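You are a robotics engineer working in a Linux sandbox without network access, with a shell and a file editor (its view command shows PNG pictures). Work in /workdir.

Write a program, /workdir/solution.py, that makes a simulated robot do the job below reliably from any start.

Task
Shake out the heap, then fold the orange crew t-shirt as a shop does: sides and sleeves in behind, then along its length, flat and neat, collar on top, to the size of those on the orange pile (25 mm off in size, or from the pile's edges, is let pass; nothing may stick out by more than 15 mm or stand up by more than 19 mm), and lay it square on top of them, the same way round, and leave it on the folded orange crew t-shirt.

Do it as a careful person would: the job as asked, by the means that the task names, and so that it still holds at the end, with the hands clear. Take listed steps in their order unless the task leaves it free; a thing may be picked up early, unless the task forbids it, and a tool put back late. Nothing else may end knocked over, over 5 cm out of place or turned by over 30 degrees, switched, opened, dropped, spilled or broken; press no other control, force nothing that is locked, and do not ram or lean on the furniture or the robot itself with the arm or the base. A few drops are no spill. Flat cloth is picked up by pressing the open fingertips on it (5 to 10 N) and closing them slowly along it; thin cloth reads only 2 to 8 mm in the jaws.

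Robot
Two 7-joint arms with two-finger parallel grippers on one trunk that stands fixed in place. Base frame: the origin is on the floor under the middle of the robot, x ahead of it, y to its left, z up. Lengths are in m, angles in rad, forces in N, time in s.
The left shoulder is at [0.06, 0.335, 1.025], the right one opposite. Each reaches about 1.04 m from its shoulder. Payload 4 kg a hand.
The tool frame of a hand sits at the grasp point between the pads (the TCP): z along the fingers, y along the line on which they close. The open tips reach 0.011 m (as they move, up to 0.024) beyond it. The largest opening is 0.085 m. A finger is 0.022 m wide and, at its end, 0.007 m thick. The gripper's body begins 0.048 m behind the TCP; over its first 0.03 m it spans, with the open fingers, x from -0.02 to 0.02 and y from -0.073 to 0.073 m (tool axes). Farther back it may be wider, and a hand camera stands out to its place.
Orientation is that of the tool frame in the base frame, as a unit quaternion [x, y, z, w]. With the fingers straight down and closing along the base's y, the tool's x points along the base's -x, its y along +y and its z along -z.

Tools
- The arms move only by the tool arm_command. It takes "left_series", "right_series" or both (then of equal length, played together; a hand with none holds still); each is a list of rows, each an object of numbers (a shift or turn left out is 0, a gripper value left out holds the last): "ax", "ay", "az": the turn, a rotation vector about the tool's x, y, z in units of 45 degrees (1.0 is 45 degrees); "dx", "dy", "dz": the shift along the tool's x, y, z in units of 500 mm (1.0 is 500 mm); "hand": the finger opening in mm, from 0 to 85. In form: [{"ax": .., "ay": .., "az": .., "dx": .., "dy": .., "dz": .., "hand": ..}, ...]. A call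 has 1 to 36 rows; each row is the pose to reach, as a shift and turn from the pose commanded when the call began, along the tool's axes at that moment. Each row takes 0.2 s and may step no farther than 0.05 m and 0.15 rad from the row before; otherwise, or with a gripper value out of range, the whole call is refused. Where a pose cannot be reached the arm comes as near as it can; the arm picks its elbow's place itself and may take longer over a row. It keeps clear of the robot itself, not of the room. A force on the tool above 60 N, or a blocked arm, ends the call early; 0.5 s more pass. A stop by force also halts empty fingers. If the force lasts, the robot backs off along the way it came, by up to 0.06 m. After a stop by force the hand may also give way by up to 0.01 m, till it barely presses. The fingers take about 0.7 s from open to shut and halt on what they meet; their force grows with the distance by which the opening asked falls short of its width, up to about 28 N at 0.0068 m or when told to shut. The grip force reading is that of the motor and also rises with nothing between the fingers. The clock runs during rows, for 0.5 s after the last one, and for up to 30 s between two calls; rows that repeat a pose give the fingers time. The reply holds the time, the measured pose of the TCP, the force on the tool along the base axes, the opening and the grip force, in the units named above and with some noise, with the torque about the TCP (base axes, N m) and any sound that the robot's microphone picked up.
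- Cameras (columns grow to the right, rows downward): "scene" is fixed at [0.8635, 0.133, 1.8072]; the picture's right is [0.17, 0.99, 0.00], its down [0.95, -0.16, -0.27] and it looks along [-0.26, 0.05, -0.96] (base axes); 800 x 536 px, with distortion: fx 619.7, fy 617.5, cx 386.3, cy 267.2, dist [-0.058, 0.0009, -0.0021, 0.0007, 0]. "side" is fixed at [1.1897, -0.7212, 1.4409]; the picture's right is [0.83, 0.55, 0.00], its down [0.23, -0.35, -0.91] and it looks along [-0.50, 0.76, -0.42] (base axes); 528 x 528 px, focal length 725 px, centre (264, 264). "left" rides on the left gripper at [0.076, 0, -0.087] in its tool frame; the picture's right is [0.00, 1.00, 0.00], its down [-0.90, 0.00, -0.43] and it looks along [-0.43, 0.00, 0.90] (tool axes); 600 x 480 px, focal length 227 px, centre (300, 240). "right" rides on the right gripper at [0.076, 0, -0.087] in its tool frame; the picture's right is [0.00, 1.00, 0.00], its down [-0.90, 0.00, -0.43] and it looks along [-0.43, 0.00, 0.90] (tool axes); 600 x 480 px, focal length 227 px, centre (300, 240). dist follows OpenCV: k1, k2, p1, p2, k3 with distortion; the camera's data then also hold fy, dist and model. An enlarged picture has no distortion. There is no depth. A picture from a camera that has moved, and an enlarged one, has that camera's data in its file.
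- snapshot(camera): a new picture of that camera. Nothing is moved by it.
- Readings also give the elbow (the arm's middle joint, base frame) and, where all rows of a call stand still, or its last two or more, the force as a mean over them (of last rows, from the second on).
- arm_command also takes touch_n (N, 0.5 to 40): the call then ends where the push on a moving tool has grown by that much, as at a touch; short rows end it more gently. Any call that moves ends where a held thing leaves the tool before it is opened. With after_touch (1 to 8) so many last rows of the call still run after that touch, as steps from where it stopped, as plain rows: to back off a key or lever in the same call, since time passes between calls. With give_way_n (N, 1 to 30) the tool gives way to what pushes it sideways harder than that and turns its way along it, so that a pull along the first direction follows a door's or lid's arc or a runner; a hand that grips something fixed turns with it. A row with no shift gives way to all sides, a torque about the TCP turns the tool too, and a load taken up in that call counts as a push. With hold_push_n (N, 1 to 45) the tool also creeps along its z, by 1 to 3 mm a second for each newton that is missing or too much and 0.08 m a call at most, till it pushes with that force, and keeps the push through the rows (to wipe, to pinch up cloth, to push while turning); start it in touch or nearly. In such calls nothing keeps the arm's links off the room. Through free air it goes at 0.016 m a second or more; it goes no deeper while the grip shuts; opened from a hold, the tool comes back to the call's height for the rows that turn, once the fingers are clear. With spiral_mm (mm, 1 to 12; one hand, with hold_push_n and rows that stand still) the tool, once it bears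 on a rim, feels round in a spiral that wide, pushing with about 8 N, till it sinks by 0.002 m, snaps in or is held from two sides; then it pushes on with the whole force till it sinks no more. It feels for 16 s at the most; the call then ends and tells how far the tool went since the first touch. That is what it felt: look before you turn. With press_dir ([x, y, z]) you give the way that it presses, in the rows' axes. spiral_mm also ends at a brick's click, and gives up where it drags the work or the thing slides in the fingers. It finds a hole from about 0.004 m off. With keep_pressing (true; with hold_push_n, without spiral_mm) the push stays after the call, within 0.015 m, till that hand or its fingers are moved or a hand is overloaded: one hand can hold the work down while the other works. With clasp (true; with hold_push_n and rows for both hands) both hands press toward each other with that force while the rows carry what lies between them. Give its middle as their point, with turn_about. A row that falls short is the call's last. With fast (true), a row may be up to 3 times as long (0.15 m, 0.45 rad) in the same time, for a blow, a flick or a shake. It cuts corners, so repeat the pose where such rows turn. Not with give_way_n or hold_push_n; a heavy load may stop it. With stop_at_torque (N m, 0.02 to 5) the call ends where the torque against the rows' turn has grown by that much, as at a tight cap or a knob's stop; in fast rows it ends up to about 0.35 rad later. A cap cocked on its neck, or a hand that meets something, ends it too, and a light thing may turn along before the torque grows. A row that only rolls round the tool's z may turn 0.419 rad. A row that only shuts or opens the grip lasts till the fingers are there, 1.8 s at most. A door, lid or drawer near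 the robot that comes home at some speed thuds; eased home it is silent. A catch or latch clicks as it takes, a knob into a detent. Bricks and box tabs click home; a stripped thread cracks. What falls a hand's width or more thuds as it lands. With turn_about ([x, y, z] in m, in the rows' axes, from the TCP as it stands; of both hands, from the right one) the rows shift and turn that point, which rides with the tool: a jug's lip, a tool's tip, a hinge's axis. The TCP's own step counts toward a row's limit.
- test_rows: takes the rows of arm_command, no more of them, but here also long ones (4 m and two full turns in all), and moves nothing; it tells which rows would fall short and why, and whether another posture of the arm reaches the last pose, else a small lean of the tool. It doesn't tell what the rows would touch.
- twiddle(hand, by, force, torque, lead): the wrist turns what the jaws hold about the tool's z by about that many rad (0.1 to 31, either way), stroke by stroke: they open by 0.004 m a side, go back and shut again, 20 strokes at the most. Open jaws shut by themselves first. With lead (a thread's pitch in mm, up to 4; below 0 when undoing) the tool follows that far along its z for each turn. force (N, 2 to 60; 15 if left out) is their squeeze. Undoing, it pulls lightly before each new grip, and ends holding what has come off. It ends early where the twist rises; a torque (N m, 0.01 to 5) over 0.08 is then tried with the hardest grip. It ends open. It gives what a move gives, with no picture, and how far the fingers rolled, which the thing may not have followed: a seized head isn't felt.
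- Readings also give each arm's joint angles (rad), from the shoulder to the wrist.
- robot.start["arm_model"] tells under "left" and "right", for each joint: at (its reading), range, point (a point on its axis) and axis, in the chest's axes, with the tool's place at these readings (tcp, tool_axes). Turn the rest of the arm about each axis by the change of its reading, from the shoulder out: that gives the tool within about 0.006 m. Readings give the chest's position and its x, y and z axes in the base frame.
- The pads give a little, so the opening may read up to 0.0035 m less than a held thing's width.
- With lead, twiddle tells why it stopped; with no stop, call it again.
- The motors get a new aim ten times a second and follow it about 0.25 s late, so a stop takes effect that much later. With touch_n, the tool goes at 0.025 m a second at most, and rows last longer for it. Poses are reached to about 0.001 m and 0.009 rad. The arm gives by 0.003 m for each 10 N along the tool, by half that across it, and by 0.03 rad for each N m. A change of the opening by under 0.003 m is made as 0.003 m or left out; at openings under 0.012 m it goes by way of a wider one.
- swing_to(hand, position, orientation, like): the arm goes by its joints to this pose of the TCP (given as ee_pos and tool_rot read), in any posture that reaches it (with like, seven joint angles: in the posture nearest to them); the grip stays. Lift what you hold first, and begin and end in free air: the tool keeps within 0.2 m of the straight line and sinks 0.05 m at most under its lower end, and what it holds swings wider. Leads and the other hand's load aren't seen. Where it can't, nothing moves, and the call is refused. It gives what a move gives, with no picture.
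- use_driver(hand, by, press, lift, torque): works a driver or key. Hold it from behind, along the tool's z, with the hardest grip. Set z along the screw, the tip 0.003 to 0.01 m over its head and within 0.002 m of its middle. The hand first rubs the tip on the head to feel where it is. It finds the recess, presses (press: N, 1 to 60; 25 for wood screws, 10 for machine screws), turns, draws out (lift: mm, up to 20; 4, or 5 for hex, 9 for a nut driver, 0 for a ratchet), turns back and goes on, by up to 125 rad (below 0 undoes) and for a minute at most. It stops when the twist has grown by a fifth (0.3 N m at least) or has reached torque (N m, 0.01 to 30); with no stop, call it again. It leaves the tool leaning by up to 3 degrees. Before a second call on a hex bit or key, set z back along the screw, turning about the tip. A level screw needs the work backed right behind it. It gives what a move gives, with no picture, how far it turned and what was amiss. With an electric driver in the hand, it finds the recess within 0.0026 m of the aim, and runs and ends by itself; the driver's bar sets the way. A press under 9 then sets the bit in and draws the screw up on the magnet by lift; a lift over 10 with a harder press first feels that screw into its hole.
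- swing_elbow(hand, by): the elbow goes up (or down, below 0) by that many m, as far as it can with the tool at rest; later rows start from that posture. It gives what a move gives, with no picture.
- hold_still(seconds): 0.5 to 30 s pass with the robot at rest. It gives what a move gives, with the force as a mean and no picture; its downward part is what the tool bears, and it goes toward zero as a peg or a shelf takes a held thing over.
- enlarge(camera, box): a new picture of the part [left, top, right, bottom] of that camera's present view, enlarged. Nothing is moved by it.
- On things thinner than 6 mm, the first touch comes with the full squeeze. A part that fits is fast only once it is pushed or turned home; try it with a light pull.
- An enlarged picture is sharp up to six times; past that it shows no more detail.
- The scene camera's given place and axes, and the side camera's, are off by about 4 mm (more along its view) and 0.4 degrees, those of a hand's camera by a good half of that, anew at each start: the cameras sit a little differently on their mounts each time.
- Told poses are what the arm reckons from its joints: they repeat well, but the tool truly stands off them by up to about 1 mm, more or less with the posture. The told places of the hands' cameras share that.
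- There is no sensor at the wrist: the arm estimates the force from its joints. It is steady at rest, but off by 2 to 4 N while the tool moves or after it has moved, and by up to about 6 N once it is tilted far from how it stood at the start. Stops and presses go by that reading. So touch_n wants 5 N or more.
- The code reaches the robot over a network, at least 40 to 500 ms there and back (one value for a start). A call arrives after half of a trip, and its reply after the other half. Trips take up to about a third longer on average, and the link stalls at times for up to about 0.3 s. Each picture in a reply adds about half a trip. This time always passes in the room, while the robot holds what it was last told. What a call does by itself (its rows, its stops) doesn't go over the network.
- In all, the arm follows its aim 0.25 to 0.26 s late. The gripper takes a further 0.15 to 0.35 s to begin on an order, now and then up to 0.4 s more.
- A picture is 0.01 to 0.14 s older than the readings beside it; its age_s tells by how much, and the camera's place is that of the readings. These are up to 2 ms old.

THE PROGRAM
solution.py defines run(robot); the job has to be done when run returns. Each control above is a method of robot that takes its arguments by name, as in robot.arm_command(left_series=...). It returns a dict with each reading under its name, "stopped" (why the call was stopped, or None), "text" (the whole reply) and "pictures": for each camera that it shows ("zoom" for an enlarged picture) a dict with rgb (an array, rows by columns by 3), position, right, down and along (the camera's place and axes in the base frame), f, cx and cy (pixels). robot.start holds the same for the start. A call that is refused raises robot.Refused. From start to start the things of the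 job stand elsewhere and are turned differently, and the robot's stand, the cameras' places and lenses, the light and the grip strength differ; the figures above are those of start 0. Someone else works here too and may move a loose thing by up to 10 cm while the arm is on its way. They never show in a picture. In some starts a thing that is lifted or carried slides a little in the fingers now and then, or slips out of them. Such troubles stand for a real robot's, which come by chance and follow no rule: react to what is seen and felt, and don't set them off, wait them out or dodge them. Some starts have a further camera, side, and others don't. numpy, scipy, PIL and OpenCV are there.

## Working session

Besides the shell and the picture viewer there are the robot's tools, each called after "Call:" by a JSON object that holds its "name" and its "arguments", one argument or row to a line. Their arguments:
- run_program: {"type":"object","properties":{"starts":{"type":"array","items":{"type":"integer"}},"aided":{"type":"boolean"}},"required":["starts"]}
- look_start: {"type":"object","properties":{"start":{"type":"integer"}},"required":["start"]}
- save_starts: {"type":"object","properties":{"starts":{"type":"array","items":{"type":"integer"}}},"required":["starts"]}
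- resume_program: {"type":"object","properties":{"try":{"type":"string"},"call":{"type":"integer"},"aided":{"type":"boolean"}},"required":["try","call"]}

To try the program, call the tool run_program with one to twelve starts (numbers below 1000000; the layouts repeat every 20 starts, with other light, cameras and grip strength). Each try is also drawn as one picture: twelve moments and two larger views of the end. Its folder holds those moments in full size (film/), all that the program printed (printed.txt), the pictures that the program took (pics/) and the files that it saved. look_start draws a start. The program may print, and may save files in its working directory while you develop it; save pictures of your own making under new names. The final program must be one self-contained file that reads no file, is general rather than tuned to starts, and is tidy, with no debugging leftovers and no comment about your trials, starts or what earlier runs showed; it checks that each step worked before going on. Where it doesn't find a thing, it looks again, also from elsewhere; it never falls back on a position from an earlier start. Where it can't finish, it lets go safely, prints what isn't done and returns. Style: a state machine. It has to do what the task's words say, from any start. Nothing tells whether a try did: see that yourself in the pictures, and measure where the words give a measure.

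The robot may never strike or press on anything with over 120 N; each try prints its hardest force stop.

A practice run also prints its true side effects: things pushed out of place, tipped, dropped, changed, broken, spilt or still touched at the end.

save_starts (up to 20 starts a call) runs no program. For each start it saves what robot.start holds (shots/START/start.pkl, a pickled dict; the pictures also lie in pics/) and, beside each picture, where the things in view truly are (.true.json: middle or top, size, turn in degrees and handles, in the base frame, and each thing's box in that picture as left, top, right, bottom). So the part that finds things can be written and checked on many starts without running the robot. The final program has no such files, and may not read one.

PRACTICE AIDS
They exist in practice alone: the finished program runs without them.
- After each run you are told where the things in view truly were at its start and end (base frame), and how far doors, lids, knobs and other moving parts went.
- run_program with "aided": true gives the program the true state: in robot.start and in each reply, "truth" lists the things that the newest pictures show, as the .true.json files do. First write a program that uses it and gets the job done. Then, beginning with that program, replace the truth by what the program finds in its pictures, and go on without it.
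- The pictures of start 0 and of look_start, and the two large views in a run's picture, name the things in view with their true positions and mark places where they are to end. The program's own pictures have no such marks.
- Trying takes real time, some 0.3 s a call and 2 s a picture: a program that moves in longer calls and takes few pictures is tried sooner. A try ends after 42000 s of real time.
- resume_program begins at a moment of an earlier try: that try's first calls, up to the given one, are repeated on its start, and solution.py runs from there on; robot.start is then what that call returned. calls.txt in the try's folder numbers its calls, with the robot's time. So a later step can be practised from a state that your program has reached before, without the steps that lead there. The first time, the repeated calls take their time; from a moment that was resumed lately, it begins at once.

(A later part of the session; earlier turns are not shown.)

View /workdir/view/a.png

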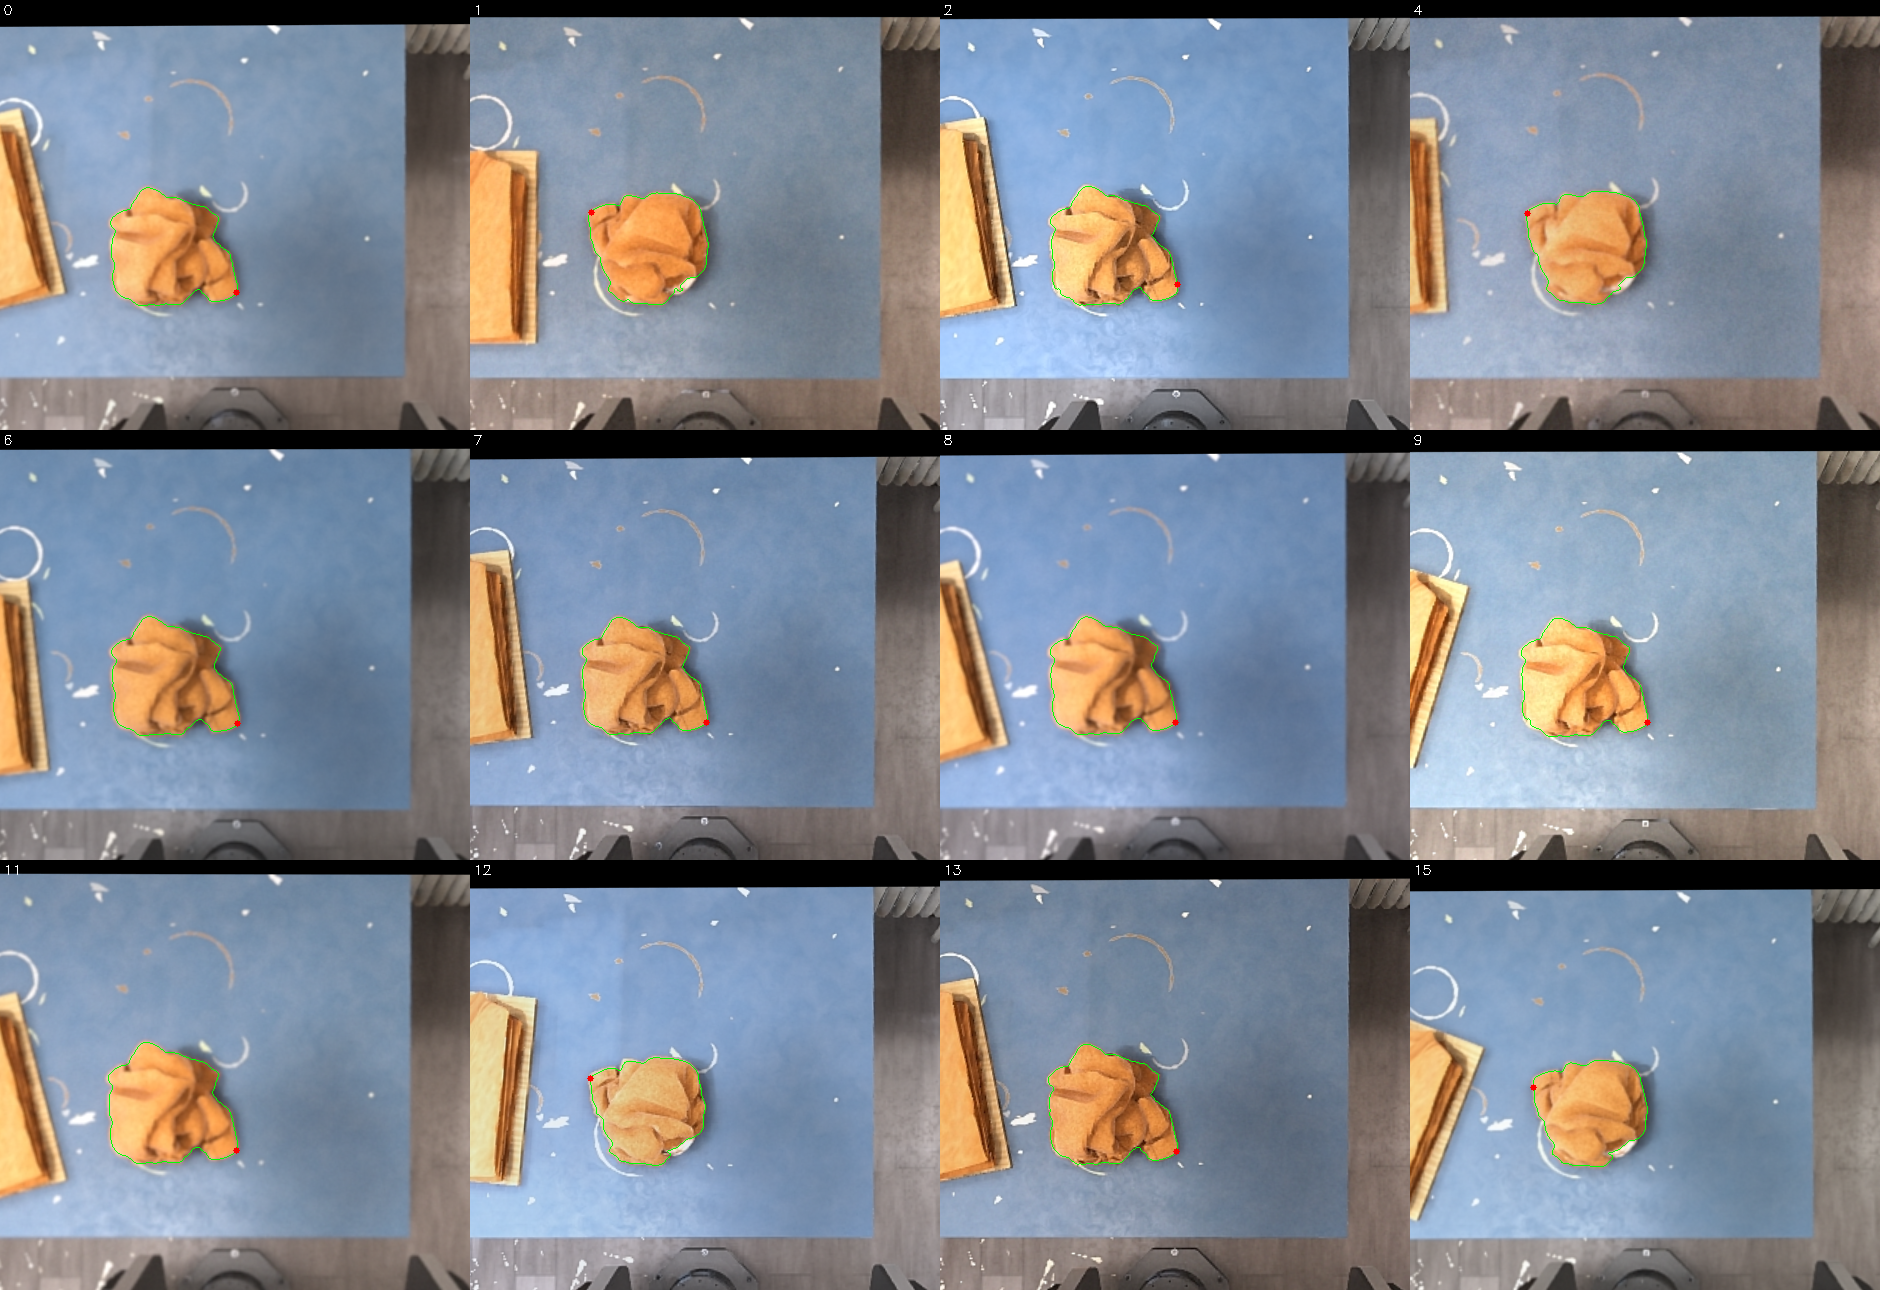

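View /workdir/view/b.png

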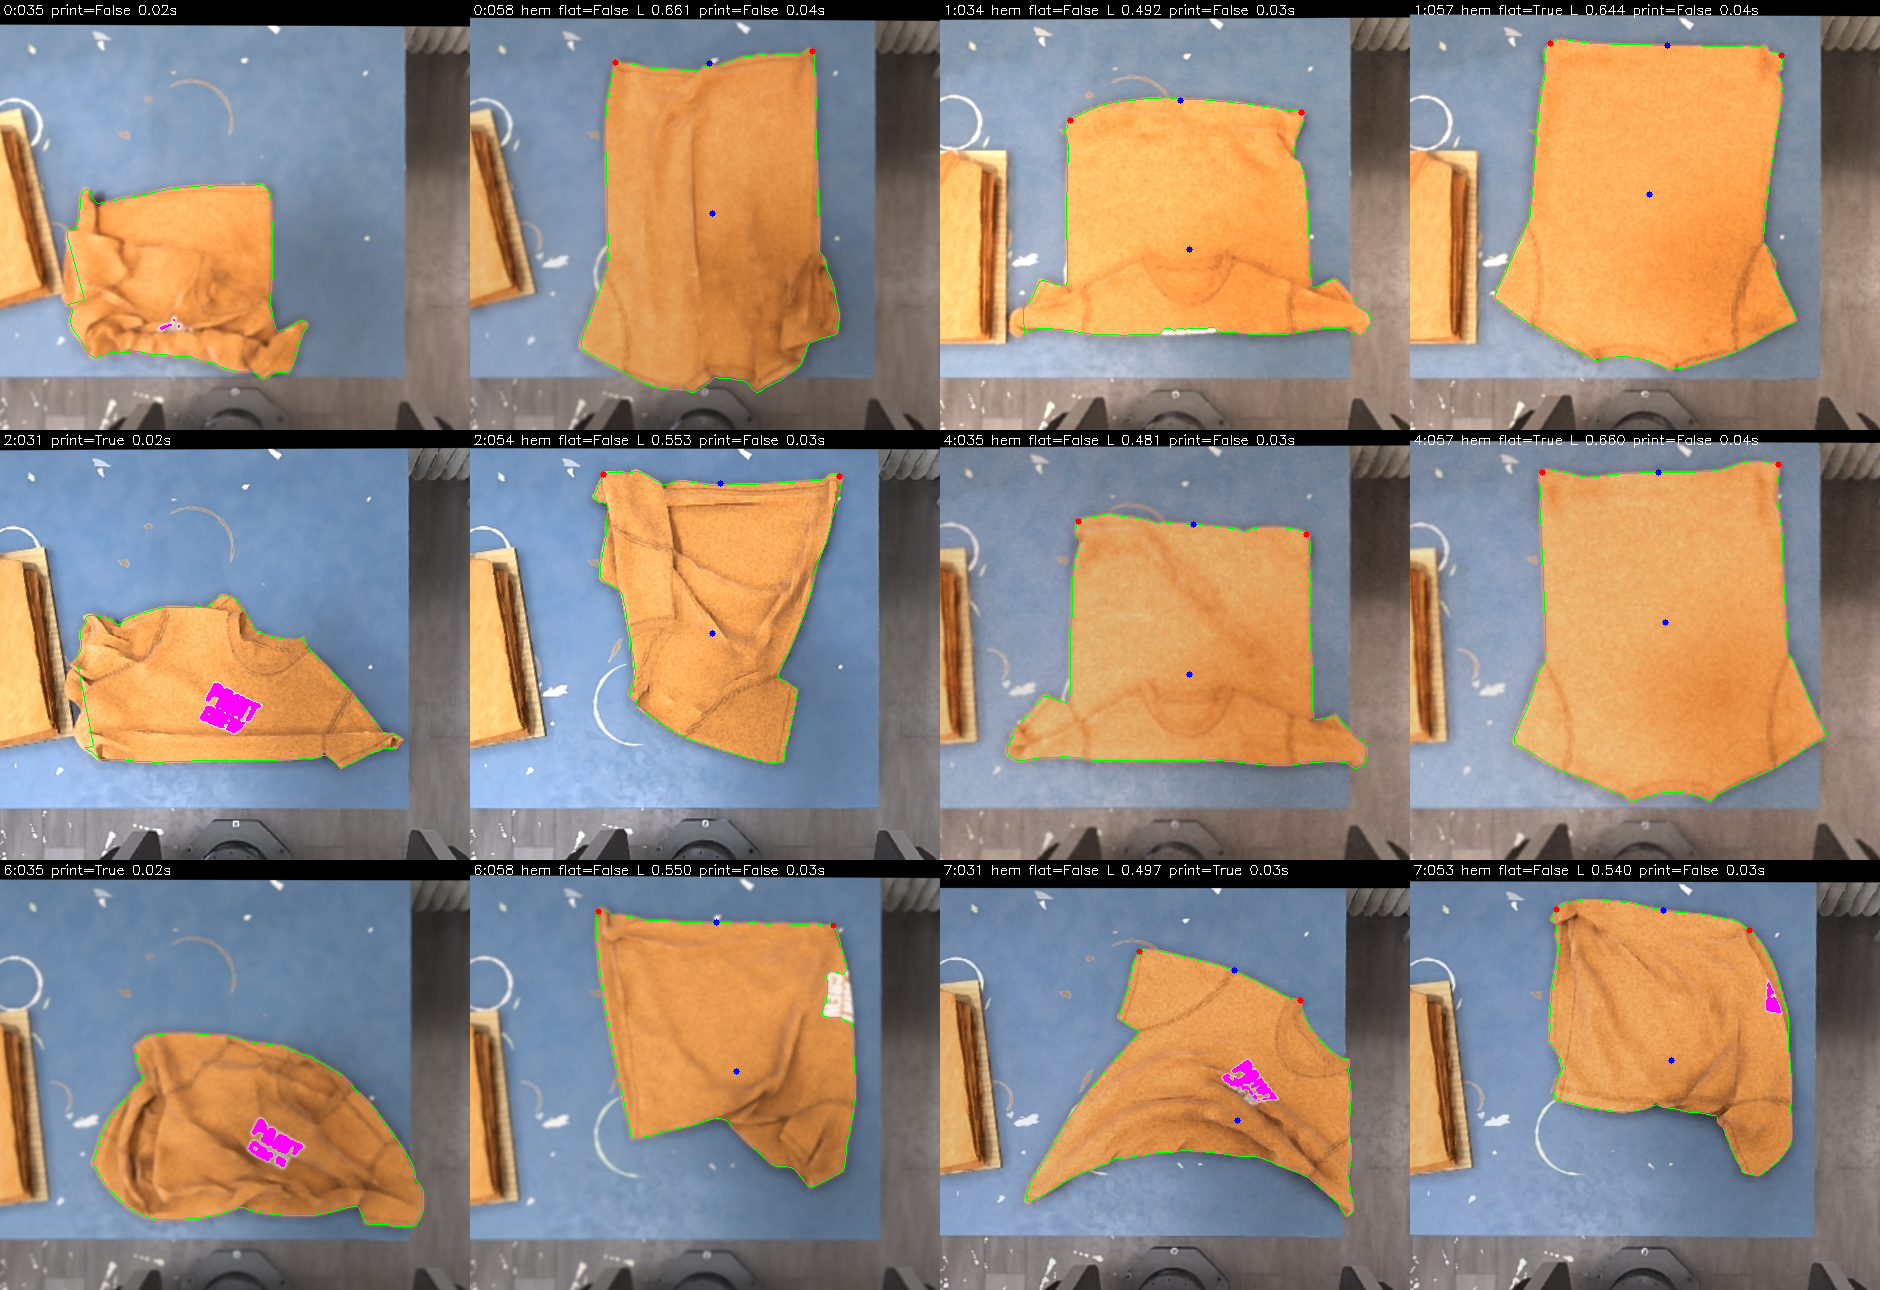

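View /workdir/view/c.png

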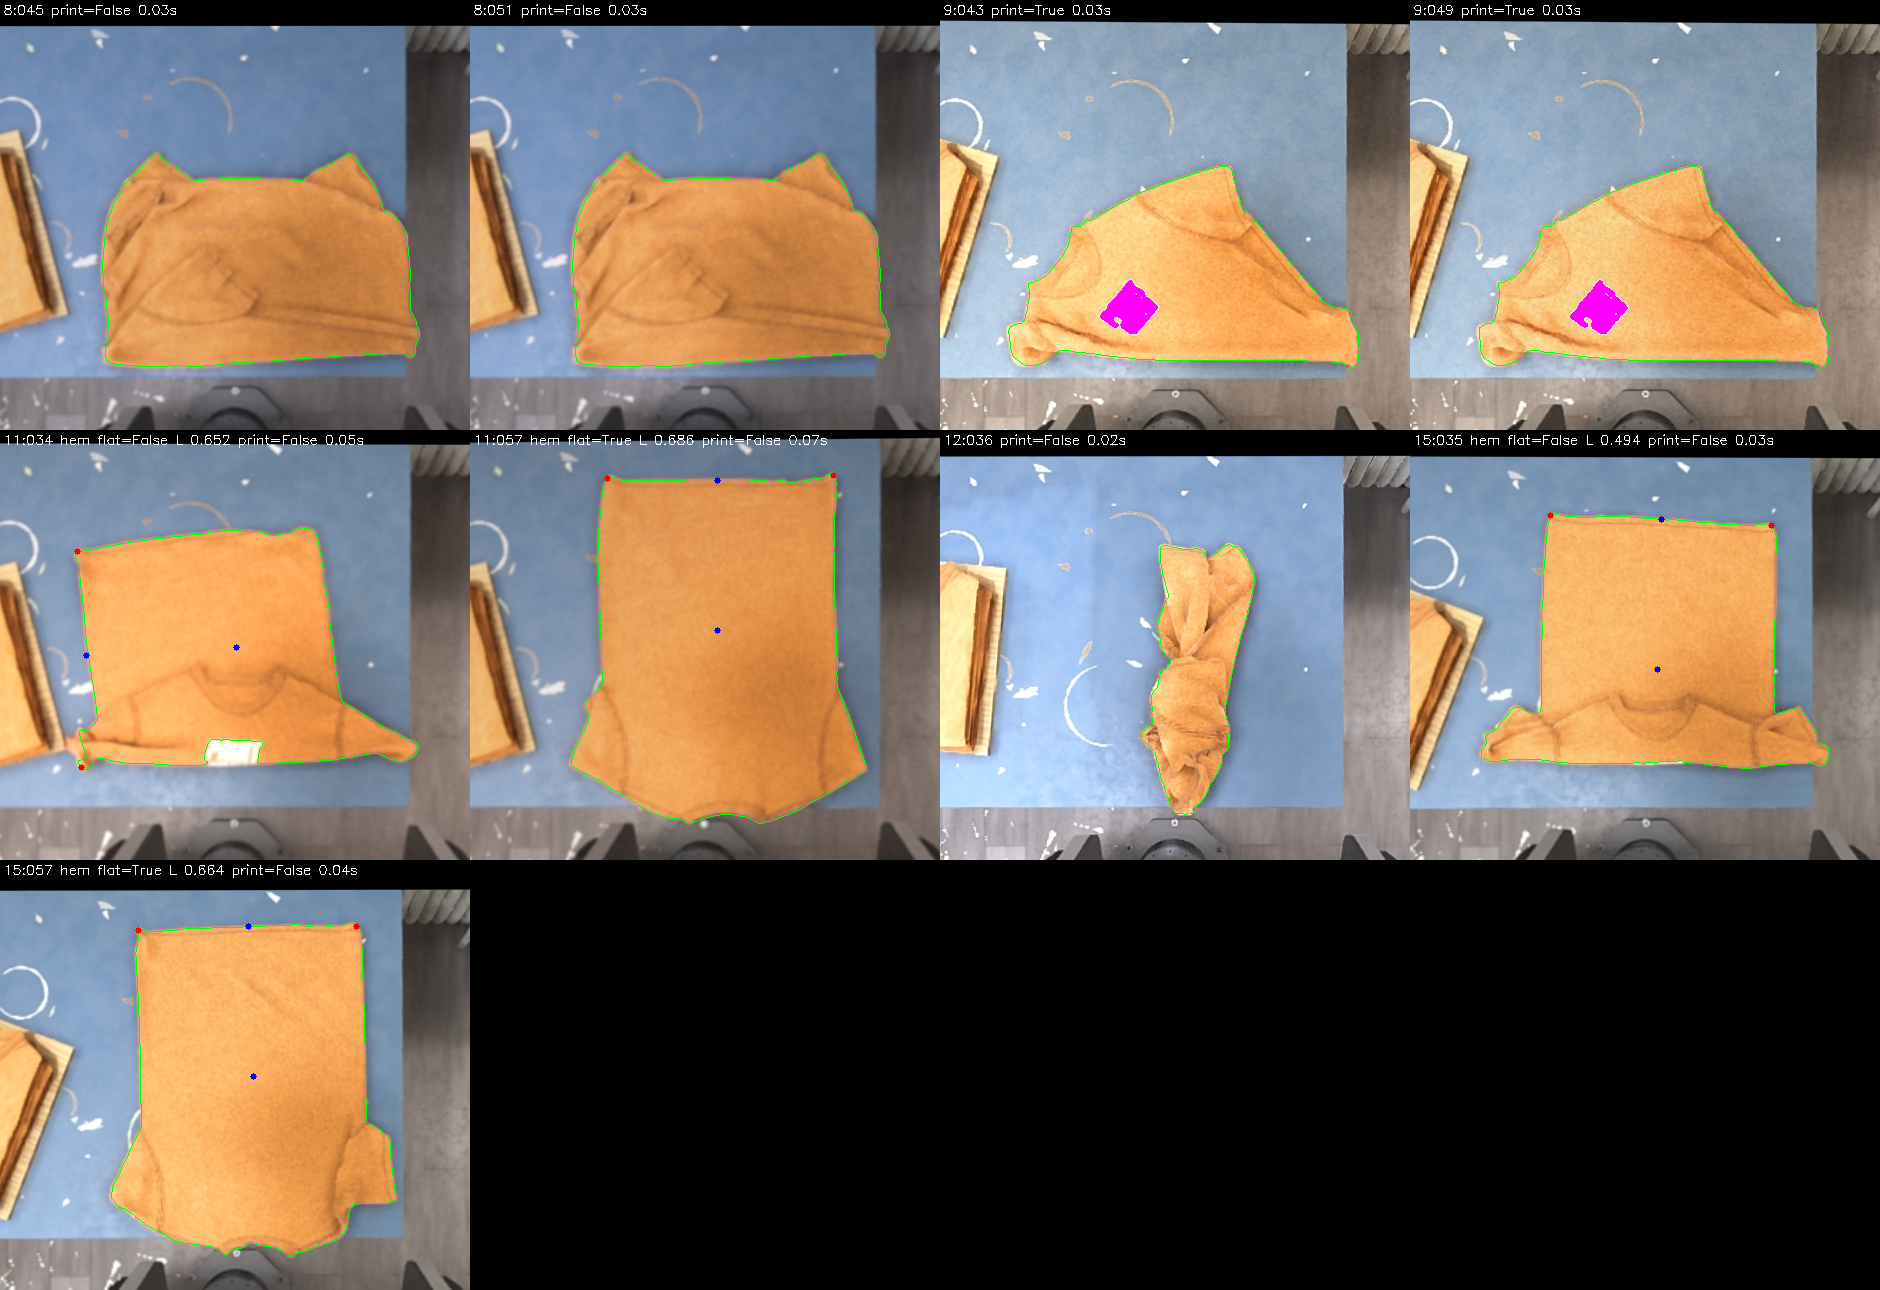

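```bash
cd /workdir; cat dev/lib.py; cat dev/e5.py
```

```text
import numpy as np, cv2, json, time, re
from scipy.spatial.transform import Rotation as Rot
HANDS=('left','right')
OTHER={'left':'right','right':'left'}
SIDE={'left':1.0,'right':-1.0}
SHOULDER={h:np.array([0.06,0.335*SIDE[h],1.025]) for h in HANDS}
UPPER,FORE,WRIST,TIP=0.4208,0.3143,0.3095,0.024
TABLE=0.74
UP=np.array([0,0,1.0])
def unit(v):
    v=np.asarray(v,float); return v/np.linalg.norm(v)
def aim(yaw=0.0,tilt=0.0):
    return Rot.from_euler('ZYX',[yaw,-tilt,np.pi])
def radial(h,p):
    return np.arctan2(p[1]-SHOULDER[h][1],p[0]-SHOULDER[h][0])
def in_reach(h,tip,z,arm=0.725):
    w=tip-(WRIST+TIP)*z-SHOULDER[h]; d=np.linalg.norm(w)
    if d>arm or d<0.27: return False
    u=w/d; up=unit(UP-u*u[2])
    a=np.arccos(np.clip((d*d+FORE**2-UPPER**2)/(2*d*FORE),-1,1))
    return (np.cos(a)*u-np.sin(a)*up)@z>np.cos(1.97)
def reach(h,p): return np.linalg.norm(np.asarray(p)-SHOULDER[h])
def leaned(h,tip,r):
    z=r.apply(UP); arm=np.interp(tip[2],[0.82,1.1],[0.725,0.70])
    arm=max(arm,min(0.7335,np.linalg.norm(tip-SHOULDER[h])-WRIST-TIP+0.006))
    if in_reach(h,tip,z,arm): return r
    u=unit(tip-SHOULDER[h]); axis=unit(np.cross(z,u)+1e-9); lo,hi=0.0,np.arccos(min(z@u,1.0))
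    side=np.cross(axis,z)
    for a in np.arange(0.1,hi,0.1):
        if in_reach(h,tip,z*np.cos(a)+side*np.sin(a),arm): hi=a; break
        lo=a
    for _ in range(7):
        a=(lo+hi)/2
        if in_reach(h,tip,z*np.cos(a)+side*np.sin(a),arm): hi=a
        else: lo=a
    return Rot.from_rotvec(axis*hi)*r
def pinch_aim(h,p,yaw=None,tilt=0.0):
    p=np.array(p,float); rad=radial(h,p)
    if yaw is None: yaw=rad
    for k in np.linspace(0,1,6):
        y=yaw+(rad-yaw)*k
        for t in np.arange(tilt,0.75+0.35*k,0.02):
            if in_reach(h,p,aim(y,t).apply(UP),0.718): return aim(y,t)
    return aim(rad,1.1)
class Bot:
    def __init__(s,robot):
        s.robot=robot; s.last=robot.start; s.f=open('log.txt','a'); s.w0=time.time(); s.calls=0; s.tl=[]
    def log(s,*a):
        print(*[np.round(x,3).tolist() if isinstance(x,(np.ndarray,float)) else x for x in a],file=s.f,flush=True)
    def pos(s,h): return np.array(s.last[h+'_ee_pos'])
    def rot(s,h): return Rot.from_quat(s.last[h+'_tool_rot'])
    def tip(s,h): return s.pos(h)+TIP*s.rot(h).apply(UP)
    def gap(s,h): return s.last[h+'_finger_gap']
    def force(s,h): return np.array(s.last[h+'_ft_force'])
    def truth(s,name='orange crew t-shirt'):
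        for t in s.last.get('truth') or []:
            if t['name']==name: s.__dict__['_t'+name]=t; break
        return s.__dict__.get('_t'+name)
    def keys(s):
        t=s.truth(); return np.array(t['own_corners']+[t['neck']])
    def rows(s,h,poses):
        p0,r0=s.pos(h),s.rot(h).inv(); out=[]
        for p,r,g in poses:
            d=r0.apply(p-TIP*r.apply(UP)-p0)/0.5; a=(r0*r).as_rotvec()/(np.pi/4)
            row=dict(zip(('dx','dy','dz','ax','ay','az'),map(float,(*d,*a))))
            if g is not None: row['hand']=float(g)
            out.append(row)
        return out
    def play(s,paths,tag='',**kw):
        n=max(map(len,paths.values())); paths={h:p+[p[-1]]*(n-len(p)) for h,p in paths.items()}; k=3 if kw.get('fast') else 1
        for attempt in range(6):
            a={h+'_series':s.rows(h,p[:36]) for h,p in paths.items()}; done=min(36,n)
            s.last=s.robot.arm_command(**a,**kw); s.calls+=1
            s.say('%s[%d]'%(tag,done))
            if s.last['stopped']:
                if 'passed its limit' in s.last['stopped'] or 'blocked' in s.last['stopped']: raise RuntimeError('hard stop')
                break
            m=re.search(r'out of reach.*?row (\d+)',s.last['text'])
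            if m: done=int(m.group(1))
            if done>=n:
                if 'hold_push_n' not in kw and max(np.linalg.norm(s.tip(h)-p[-1][0]) for h,p in paths.items())>0.06: raise RuntimeError('short')
                break
            if m: done=min(done+1,n-1)
            paths=s.safe({h:p[done:] for h,p in paths.items()},0.0495*k,0.148*k); n=max(map(len,paths.values()))
        else: raise RuntimeError('short again')
        return s.last
    def plan(s,ways,step=0.047,turn=0.14):
        n=max(map(len,ways.values())); fine={}
        state={h:(s.tip(h),s.rot(h),None) for h in ways}
        out={h:[] for h in ways}
        for i in range(n):
            goal={}; st=step
            for h,w in ways.items():
                p,r,g=state[h]
                x=tuple(w[i])+(None,)*4 if i<len(w) else (None,)*4
                goal[h]=(p if x[0] is None else np.array(x[0],float),r if x[1] is None else x[1],g if x[2] is None else x[2])
                if x[3]: st=x[3]
            ts=np.linspace(0,1,25)
            def at(h,t):
                p,r,_=state[h]; q,u,g=goal[h]; c=p+(q-p)*t
                c=SHOULDER[h]+(c-SHOULDER[h])*min(1,1.06/reach(h,c))
                return c,leaned(h,c,r*Rot.from_rotvec((r.inv()*u).as_rotvec()*t)),g
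            cost=np.zeros(24)
            for h in ways:
                ps=[at(h,t) for t in ts]
                tcp=np.array([p-TIP*r.apply(UP) for p,r,_ in ps])
                cost=np.maximum(cost,np.linalg.norm(np.diff(tcp,axis=0),axis=1)/st)
                cost=np.maximum(cost,[(a[1].inv()*b[1]).magnitude()/turn for a,b in zip(ps,ps[1:])])
            cum=np.r_[0,np.cumsum(cost+1e-6)]; m=max(1,int(np.ceil(cum[-1]-0.01)))
            for t in np.interp(np.arange(1,m+1)/m*cum[-1],cum,ts):
                for h in ways: out[h].append(at(h,t))
            state=goal
        return out
    def safe(s,paths,step,turn):
        prev={h:(s.tip(h),s.rot(h)) for h in paths}; out={h:[] for h in paths}
        for i in range(len(next(iter(paths.values())))):
            m=1
            for h in paths:
                (p,r),(q,u,_)=prev[h],paths[h][i]
                m=max(m,int(np.ceil(max(np.linalg.norm(q-TIP*u.apply(UP)-p+TIP*r.apply(UP))/step,(r.inv()*u).magnitude()/turn))))
            for h in paths:
                (p,r),(q,u,g)=prev[h],paths[h][i]
                out[h]+=[(p+(q-p)*k/m,r*Rot.from_rotvec((r.inv()*u).as_rotvec()*k/m),g) for k in range(1,m+1)]
                prev[h]=(q,u)
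        return out
    def go(s,tag,step=0.047,kw={},**ways):
        k=3 if step>0.05 or any(len(x)>3 and x[3] and x[3]>0.05 for w in ways.values() for x in w) else 1
        if k==3: kw=dict(kw,fast=True)
        return s.play(s.safe(s.plan(ways,step,0.135*(2.2 if k==3 else 1)),0.0495*k,0.148*k),tag,**kw)
    def snap(s,*cs):
        for c in cs:
            if c=='side' and 'side' not in s.robot.start['pictures']: continue
            r=s.robot.snapshot(camera=c); s.calls+=1; s.log('  snap',c,'call',s.calls)
        return r['pictures'].get(c)
    def zoom(s,c,box):
        r=s.robot.enlarge(camera=c,box=box); s.calls+=1; s.log('  zoom',c,'call',s.calls); return r['pictures']['zoom']
    def say(s,tag=''):
        l=s.last
        s.log('#%d'%s.calls,tag,'t',l['time'],'wall %d'%(time.time()-s.w0),*[x for h in HANDS for x in (h[0].upper(),s.tip(h),round(s.gap(h)*1000,1),l[h+'_grasp_force'],l[h+'_ft_force'])])
        for line in l['text'].split('\n'):
            if 'joints allow' not in line and (': ' not in line[:48] or 'reach' in line or 'stop' in line or 'sound' in line): s.log('     !',line[:230])
        s.log('     J',np.round(l['left_joint angles'],1),np.round(l['right_joint angles'],1))
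        if s.truth(): s.log('     K',s.keys(),s.truth()['lies_open'],s.truth()['top_z'])
    def pinch(s,tag,spots,width=45,push=7,style=0,z=None,step=0.1):
        """spots: hand -> (xy, rotation)"""
        z=TABLE if z is None else z
        low={h:np.array([p[0],p[1],z+0.011*np.hypot(*r.apply(UP)[:2])]) for h,(p,r) in spots.items()}
        s.go(tag+' over',step=step,**{h:[(np.r_[low[h][:2],max(s.tip(h)[2]-0.35,z+0.08)],spots[h][1],width),(low[h]+0.03*UP,),(low[h]+0.003*UP,None,None,0.016)] for h in spots})
        press=unit(np.mean([s.rot(h).inv().apply(-UP) for h in spots],0))
        if style==0: gs=[width]*2+list(np.arange(width-10,13,-10))+[0]
        elif style==1: gs=[width]*2+[0]
        else: gs=[width]*2+list(np.arange(width-10,13,-10))+[0]*3
        for k in range(3):
            wig=0.0007 if style==2 else 0
            s.play({h:[(s.tip(h)+wig*(i%2)*s.rot(h).apply([0,1,0]),s.rot(h),g) for i,g in enumerate(gs)] for h in spots},tag+' pinch',**({} if DRY else dict(hold_push_n=push,press_dir=press.tolist())))
            if not s.last['stopped']: break
            w=max(s.gap(h) for h in spots)*1000
            gs=list(np.arange(w-10,13,-10))+[0]
DRY=False
LOOK={'left':[0.49,0.14,1.29],'right':[0.49,-0.2,1.29]}
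def ready(b):
    for h in ('right','left'): swing(b,h)
def swing(b,h):
        r=aim(0,0.35); p=np.array(LOOK[h])-TIP*r.apply(UP)
        b.last=b.robot.swing_to(hand=h,position=p.tolist(),orientation=r.as_quat().tolist(),like=[-SIDE[h]*radial(h,p),0.1,0,1.0,0,1.65,0]); b.calls+=1; b.say('swing')
def look(b,hands=HANDS,first=None):
    b.go('look',step=0.13,**{h:(first[h] if first else [])+[(LOOK[h],aim(0,0.35),85)] for h in hands})
    for h in hands:
        j=b.last[h+'_joint angles']
        if abs(j[2])>0.55 or abs(j[4])>0.9 or j[1]<0:
            try: swing(b,h)
            except b.robot.Refused as e: b.log('refused',e)
    b.snap(*hands)
def shake(b,hands,kind,n=2):
    if not kind: return
    paths={}
    for h in hands:
        p,r=b.tip(h),b.rot(h); paths[h]=[]
        for k in [0.5,1,0.5,0]*n+[0]:
            if kind=='v':
                q=Rot.from_rotvec([0,0.26*k,0]); paths[h].append((SHOULDER[h]+q.apply(p-SHOULDER[h]),q*r,None))
            else: paths[h].append((p+k*np.array([-0.16,0,-0.03]),r,None))
    b.play(b.safe(paths,0.149,0.44),'shake',fast=True)
VAR={ # first, second point, shake, width, push, style, lay2, side, end yaw
620:('corner','hem','v',45,7,0,'edge','S',0),554:('corner','sleeve','h',35,7,2,'fling','T',1),
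544:('corner','sleeve','',45,9,1,'slow','S',0),669:('corner','sleeve','v',55,7,2,'fling','T',0),
588:('corner','hem','h',45,9,2,'edge','T',1),540:('corner','hem','',35,6,0,'away','S',1),
610:('top','low','v',45,7,2,'edge','S',0),597:('top','low','h',45,7,1,'away','T',0),
595:('corner','sleeve','v',35,9,1,'fling','S',1),568:('corner','neck','v',55,9,0,'edge','S',0),
683:('corner','neck','h',45,5,2,'away','T',0),646:('corner','sleeve','v',45,7,0,'slow','T',1)}
YC=-0.13; WALL=7800
def jig(b,h,gs):
    return [(b.tip(h)+0.001*(i%2)*UP,None,g) for i,g in enumerate(gs)]
PARK={'left':([0.55,0.42,1.05],aim(0,0.3),85),'right':([0.5,-0.56,1.05],aim(-0.2,0.3),85)}
def run(robot):
    b=Bot(robot); b.say('start')
    v=VAR[round(robot.start['pictures']['scene']['f'])]; b.log(*v)
    try: body(b,*v)
    except Exception as e:
        import traceback; b.log(traceback.format_exc()); print('error',e)
        b.snap('scene','side','left','right')
def held(b,h):
    if DRY: return
    if b.gap(h)<0.0007: raise RuntimeError('nothing in '+h)
def hang(b,h,L,sh,first=()):
    """h holds; hang, shake and lay the low end on the table at the other hand's side"""
    s=SIDE[h]; o=OTHER[h]; y0=YC-s*(0.2 if h=='right' else 0.12)
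    ways={h:[(b.tip(h)+0.08*UP,None,None,0.04)]*(not first)+list(first)+[([0.6,y0+s*0.1,min(TABLE+L+0.1,1.62)],aim(-0.4*s,0.9))]}
    b.go('hang',step=0.12,**ways); held(b,h)
    shake(b,[h],sh,1)
    L=b.tip(h)[2]-b.keys()[:4,2].min() if not DRY else L
    b.log('L',L); top=min(TABLE+L,1.62); run=min(L-0.2,0.42)
    b.go('trail',step=0.09,**{h:[([0.62,y0-s*0.03,top+0.02],),([0.62,y0+s*run,top-run],aim(0,0.3))],o:[(),([0.5,y0-s*0.1,1.05],aim(0,0.3),85)]})
    b.snap(o,'scene')
def body(b,first,second,sh,width,push,style,lay2,side,eyaw):
    def late():
        if time.time()-b.w0>WALL: raise RuntimeError('wall time')
    ready(b); b.snap('left','right')
    t=b.truth(); c=np.array(t['centre'])
    b.go('park',step=0.13,left=[PARK['left']],right=[([c[0],c[1],TABLE+0.24],aim(0.4,0.1))])
    if first=='top':
        g=np.array([c[0],c[1],t['top_z']-0.06+0.15*DRY])
        b.go('heap',right=[(g,),(g+0.001*UP,None,0),(g,),(g+0.001*UP,),(g,)]); i0=None
    else:
        i0=int(np.argmax(np.linalg.norm((b.keys()[:4]-c)[:,:2],axis=1))); k=b.keys()[i0]; p=k[:2]+0.012*unit((c-k)[:2])
        b.pinch('corner',{'right':(p,pinch_aim('right',[*p,TABLE]))},45,7,style)
    hang(b,'right',0.5 if first=='top' else 0.78,sh)
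    def take(h,which):
        K=b.keys(); o=OTHER[h]
        i={'low':int(np.argmax(SIDE[h]*K[:4,1])),'hem':int(np.argmax(SIDE[h]*K[:2,1])),'sleeve':3 if i0!=3 else 2,'neck':4}[which]
        k=K[i].copy()
        if DRY: k=np.array([0.62,YC+SIDE[h]*0.15,TABLE])
        b.log('take',i,k); p=k[:2]+0.012*unit((b.tip(o)-k)[:2])
        if k[2]>TABLE+0.03 or np.linalg.norm((b.tip(o)-k)[:2])<0.2: return False
        b.pinch('take',{h:(p,pinch_aim(h,[*p,TABLE]))},45,7,style); return True
    if second=='neck':
        b.go('drop',step=0.08,right=[([0.62,-0.45,TABLE+0.06],aim(0,0.3))]); b.go('let go',right=jig(b,'right',[50,50,50])+[PARK['right']]); b.snap('scene')
        if not take('left','neck'): raise RuntimeError('neck')
        b.go('hang',step=0.12,left=[(b.tip('left')+0.08*UP,None,None,0.04),([0.6,YC,1.55],aim(-0.4,0.9))]); held(b,'left'); shake(b,['left'],sh,2); b.snap('scene','side')
        lay(b,{'left':YC},0.64,'slow')
    else:
        if not take('left',second):
            b.go('more',step=0.08,right=[(b.tip('right')+[0,-0.1,-0.14],)])
            if not take('left',second): raise RuntimeError('second')
        if first=='top':
            b.go('swap',step=0.1,left=[(b.tip('left')+0.1*UP,None,None,0.04)]*4,right=jig(b,'right',[60,60,60])+[PARK['right']])
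            hang(b,'left',0.78,sh)
            if not take('right','low'): raise RuntimeError('third')
        d=0.28 if second=='sleeve' else 0.33
        b.go('both',step=0.1,**{h:[(b.tip(h)+0.08*UP,None,None,0.04),([0.62,YC+SIDE[h]*d,1.48 if second=='sleeve' else 1.35],aim(0,0.6))] for h in HANDS})
        for h in HANDS: held(b,h)
        d=taut(b,0.1)
        b.snap('scene','side'); shake(b,HANDS,sh,2 if second=='sleeve' else 1)
        if second=='sleeve': lay(b,{h:YC+SIDE[h]*d for h in HANDS},0.56,lay2,0.52)
        else: lay(b,{h:YC-0.02+SIDE[h]*min(d,0.34) for h in HANDS},0.48,'slow',0.46)
    late()
    t=b.truth(); K=b.keys()
    if second!='sleeve' or t['lies_open']<0.8:
        if DRY: K[:2]=[[0.45,0.2,0.92],[0.8,-0.05,0.92]]
        il=int(K[1,1]>K[0,1]); idx={'left':il,'right':1-il}
        if K[:2,2].min()<0.73 or np.linalg.norm(K[0]-K[1])<0.12: raise RuntimeError('hem corners not to be had')
        sp={}
        for h in HANDS:
            k=K[idx[h]]; p=k[:2]+0.012*unit((K[1-idx[h]]-k)[:2])+0.012*unit((np.array(t['centre'])-k)[:2])
            p=SHOULDER[h][:2]+unit(p-SHOULDER[h][:2])*min(1.0,np.linalg.norm(p-SHOULDER[h][:2])); sp[h]=(p,pinch_aim(h,[*p,TABLE],0.0))
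        if np.linalg.norm(K[0]-K[1])<0.2:
            b.go('clear',step=0.13,right=[PARK['right']]); b.pinch('hem',{'left':sp['left']},width,push,style)
            b.go('aside',step=0.08,left=[(b.tip('left')+[0,0.15,0.12],)]); p=b.keys()[idx['right']][:2]+0.012*unit((np.array(b.truth()['centre'])-b.keys()[idx['right']])[:2])
            sp={'right':(p,pinch_aim('right',[*p,TABLE],0.0))}
        b.pinch('hem',sp,width,push,style); b.snap('left','right')
        b.go('hem up',step=0.12,**{h:[(b.tip(h)+0.08*UP,None,None,0.04),([0.62,YC+SIDE[h]*0.2,1.5],aim(0,0.7))] for h in HANDS})
        b.snap('scene')
        for h in HANDS: held(b,h)
        d=taut(b,0.07); shake(b,HANDS,sh or 'v'); b.snap('scene','side')
        lay(b,{h:YC+SIDE[h]*d for h in HANDS},0.66,lay2 if second!='sleeve' else 'edge')
    late()
    b.zoom('right',[150,20,450,290])
    K=b.keys()
    if DRY: K=np.array([[1.0,0.11,0],[1.0,-0.37,0],[0.52,-0.45,0],[0.52,0.19,0],[0.39,-0.13,0]])
    K=K[:,:2]; o=(K[0]+K[1])/2; u=unit(K[4]-o); v=np.array([-u[1],u[0]]); v=v*np.sign(v[1]); L=(K[4]-o)@u
    uv=np.c_[(K-o)@u,(K-o)@v]; b.log('frame',o,u,'L',L,'keys',uv)
    hem={h:uv[:2][np.argmax(SIDE[h]*uv[:2,1])]+[0.02,-SIDE[h]*0.015] for h in HANDS}
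    for h in HANDS: hem[h][0]=max(hem[h][0],o[0]-0.97)
    slv={h:uv[2:4][np.argmax(SIDE[h]*uv[2:4,1])]+[-0.025,-SIDE[h]*0.02] for h in HANDS}
    W=lambda q:o+q[0]*u+q[1]*v
    def fold(tag,jobs,land=0.012,high=0.7,yaw=0.0):
        jobs={h:j for h,j in jobs.items() if np.linalg.norm(j[0]-SHOULDER[h][:2])<1.01 and np.linalg.norm(j[1]-SHOULDER[h][:2])<1.02 and abs(j[0][1]-YC)>0.15}
        if not jobs: return
        b.pinch(tag,{h:(j[0],pinch_aim(h,[*j[0],TABLE],yaw) if SIDE[h]*(j[0][1]-YC)>0 else pinch_aim(h,[*j[0],TABLE],None,0.75)) for h,j in jobs.items()},width,push,style)
        ways={}
        for h,(p,q) in jobs.items():
            R=np.linalg.norm(q-p)/2
            ways[h]=[([*(p+(q-p)*(1-np.cos(a))/2),TABLE+land*a/np.pi+0.006+high*R*np.sin(a)],None,None,0.045) for a in np.linspace(0,np.pi,7)[1:]]
        b.go(tag+' arc',**ways); b.snap('scene',*jobs)
        b.go(tag+' off',**{h:jig(b,h,[35,35,35])+[(b.tip(h)+0.09*UP,)] for h in jobs}); b.snap('scene')
    mir=lambda q,h:(W(q),W([q[0],SIDE[h]*0.29-q[1]]))
    if side=='S':
        for h in HANDS: fold('side',{h:mir(hem[h],h),OTHER[h]:mir(slv[OTHER[h]],OTHER[h])})
    else:
        for h in HANDS:
            far,near=(hem,slv) if u[0]<0 else (slv,hem)
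            b.go('clear',step=0.12,**{g:[([0.55,-0.13+SIDE[g]*0.25,TABLE+0.2],aim(0,0.3))] for g in HANDS})
            fold('side',{h:mir(far[h],h),OTHER[h]:mir(near[h],h)})
    look(b); b.snap('scene','side'); b.zoom('right',[150,20,450,290])
    late()
    a=min(L-0.035,(o[0]-0.425)/max(-u[0],0.1))
    b.pinch('top',{h:(W([a,SIDE[h]*0.122]),pinch_aim(h,[*W([a,SIDE[h]*0.122]),TABLE],SIDE[h]*-0.9*eyaw)) for h in HANDS},width,push,style,TABLE+0.006); b.snap('left','right')
    P=next((t for t in b.robot.start.get('truth',[]) if t['name']=='orange pile'),dict(top=[0.71,0.42,0.785],yaw=-80))
    c=np.array(P['top']); ang=np.radians(P['yaw']+90); pu=np.array([np.cos(ang),np.sin(ang),0]); pv=np.cross(UP,pu); c[2]+=0.17*DRY
    def at(s,z,t,st=None):
        out={}
        for h in HANDS:
            p=c+s*pu+SIDE[h]*0.122*pv+z*UP; p[2]=min(p[2],1.45)
            while reach(h,p)>1.058: p=p-0.003*pu
            out[h]=(p,aim(ang+(0.3 if h=='right' else -0.1),t),None,st)
        return out
    total=L+0.02; tail=total-0.372-0.015; sh_=-0.186+tail; up=a-tail
    b.go('peel',step=0.09,**{h:[(b.tip(h)+[0.03,0,0.08],None,None,0.04),(b.tip(h)+[0.25,0,0.35],aim(0,0.5)),([0.7,b.tip(h)[1],min(TABLE+a+0.09,1.45)],aim(0,0.7))] for h in HANDS})
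    b.snap('scene','side')
    for h in HANDS: held(b,h)
    b.go('over',step=0.07,**{h:[at(sh_,a+0.03,0.9)[h]] for h in HANDS}); b.snap('scene','side')
    b.go('down',step=0.04,**{h:[at(sh_-0.01,a,1.1)[h],at(sh_-0.07,a-0.03,1.0)[h],at(-0.2,up+0.015,0.6)[h]] for h in HANDS}); b.snap('scene','side')
    e=0.186-(total-a)
    b.go('fold',step=0.04,**{h:[at(-0.02,up*0.68,0.6)[h],at(e-0.03,0.09,0.7)[h],at(e,0.025,0.7)[h]] for h in HANDS}); b.snap('scene','side','left','right')
    b.go('off',**{h:jig(b,h,[40,40,40])+[(b.tip(h)+0.1*UP-0.02*pu,)] for h in HANDS})
    b.go('see',step=0.12,left=[([0.5,c[1],1.15],aim(0,0.3),85)],right=[([0.6,-0.1,1.1],aim(0.3,0.6),85)]); b.snap('scene','side','left'); b.zoom('left',[150,20,450,290])
def taut(b,more):
    y={h:b.tip(h) for h in HANDS}
    b.go('taut',step=0.005,kw=dict(touch_n=5),**{h:[(y[h]+[0,SIDE[h]*(0.01 if DRY else more),0],)] for h in HANDS})
    d=np.linalg.norm(b.tip('left')-b.tip('right'))/2-0.008; b.log('half',d)
    b.go('ease',**{h:[(b.tip(h)-[0,SIDE[h]*0.008,0],)] for h in HANDS})
    return d
def lay(b,ys,L,kind,x1=0.43):
    def at(x,z,t,st=None): return {h:([x,y,max(TABLE+z-(0.17 if DRY and z>0.3 else 0),TABLE+0.02)],aim(0,t),None,st) for h,y in ys.items()}
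    if kind=='fling': seq=[at(0.54,L+0.08,0.5,0.07),at(0.88,L+0.02,1.2,0.145),at(0.85,0.3,0.9,0.145),at(x1+0.17,0.1,0.5,0.1),at(x1,0.025,0.2,0.06)]
    elif kind=='slow': seq=[at(0.97,L+0.05,1.3,0.08),at(0.95,L-0.03,1.3,0.05),at(x1,0.025,0.2,0.06)]
    elif kind=='away': seq=[at(0.41,L+0.06,0.3,0.08),at(0.43,L-0.02,0.3,0.05),at(1.02,0.025,0.9,0.06)]
    else: seq=[at(0.36,L+0.06,0.3,0.08),at(0.37,0.35,0.1,0.1),at(0.5,0.12,0.1,0.07),at(0.9,0.06,0.6,0.06),at(1.02,0.025,0.9,0.04)]
    b.go('lay',**{h:[q[h] for q in seq] for h in ys})
    b.snap('scene')
    b.go('let go',**{h:jig(b,h,[45,45,45])+[(b.tip(h)+[-0.02,0,0.08],)] for h in ys})
    look(b); b.snap('scene','side')
```

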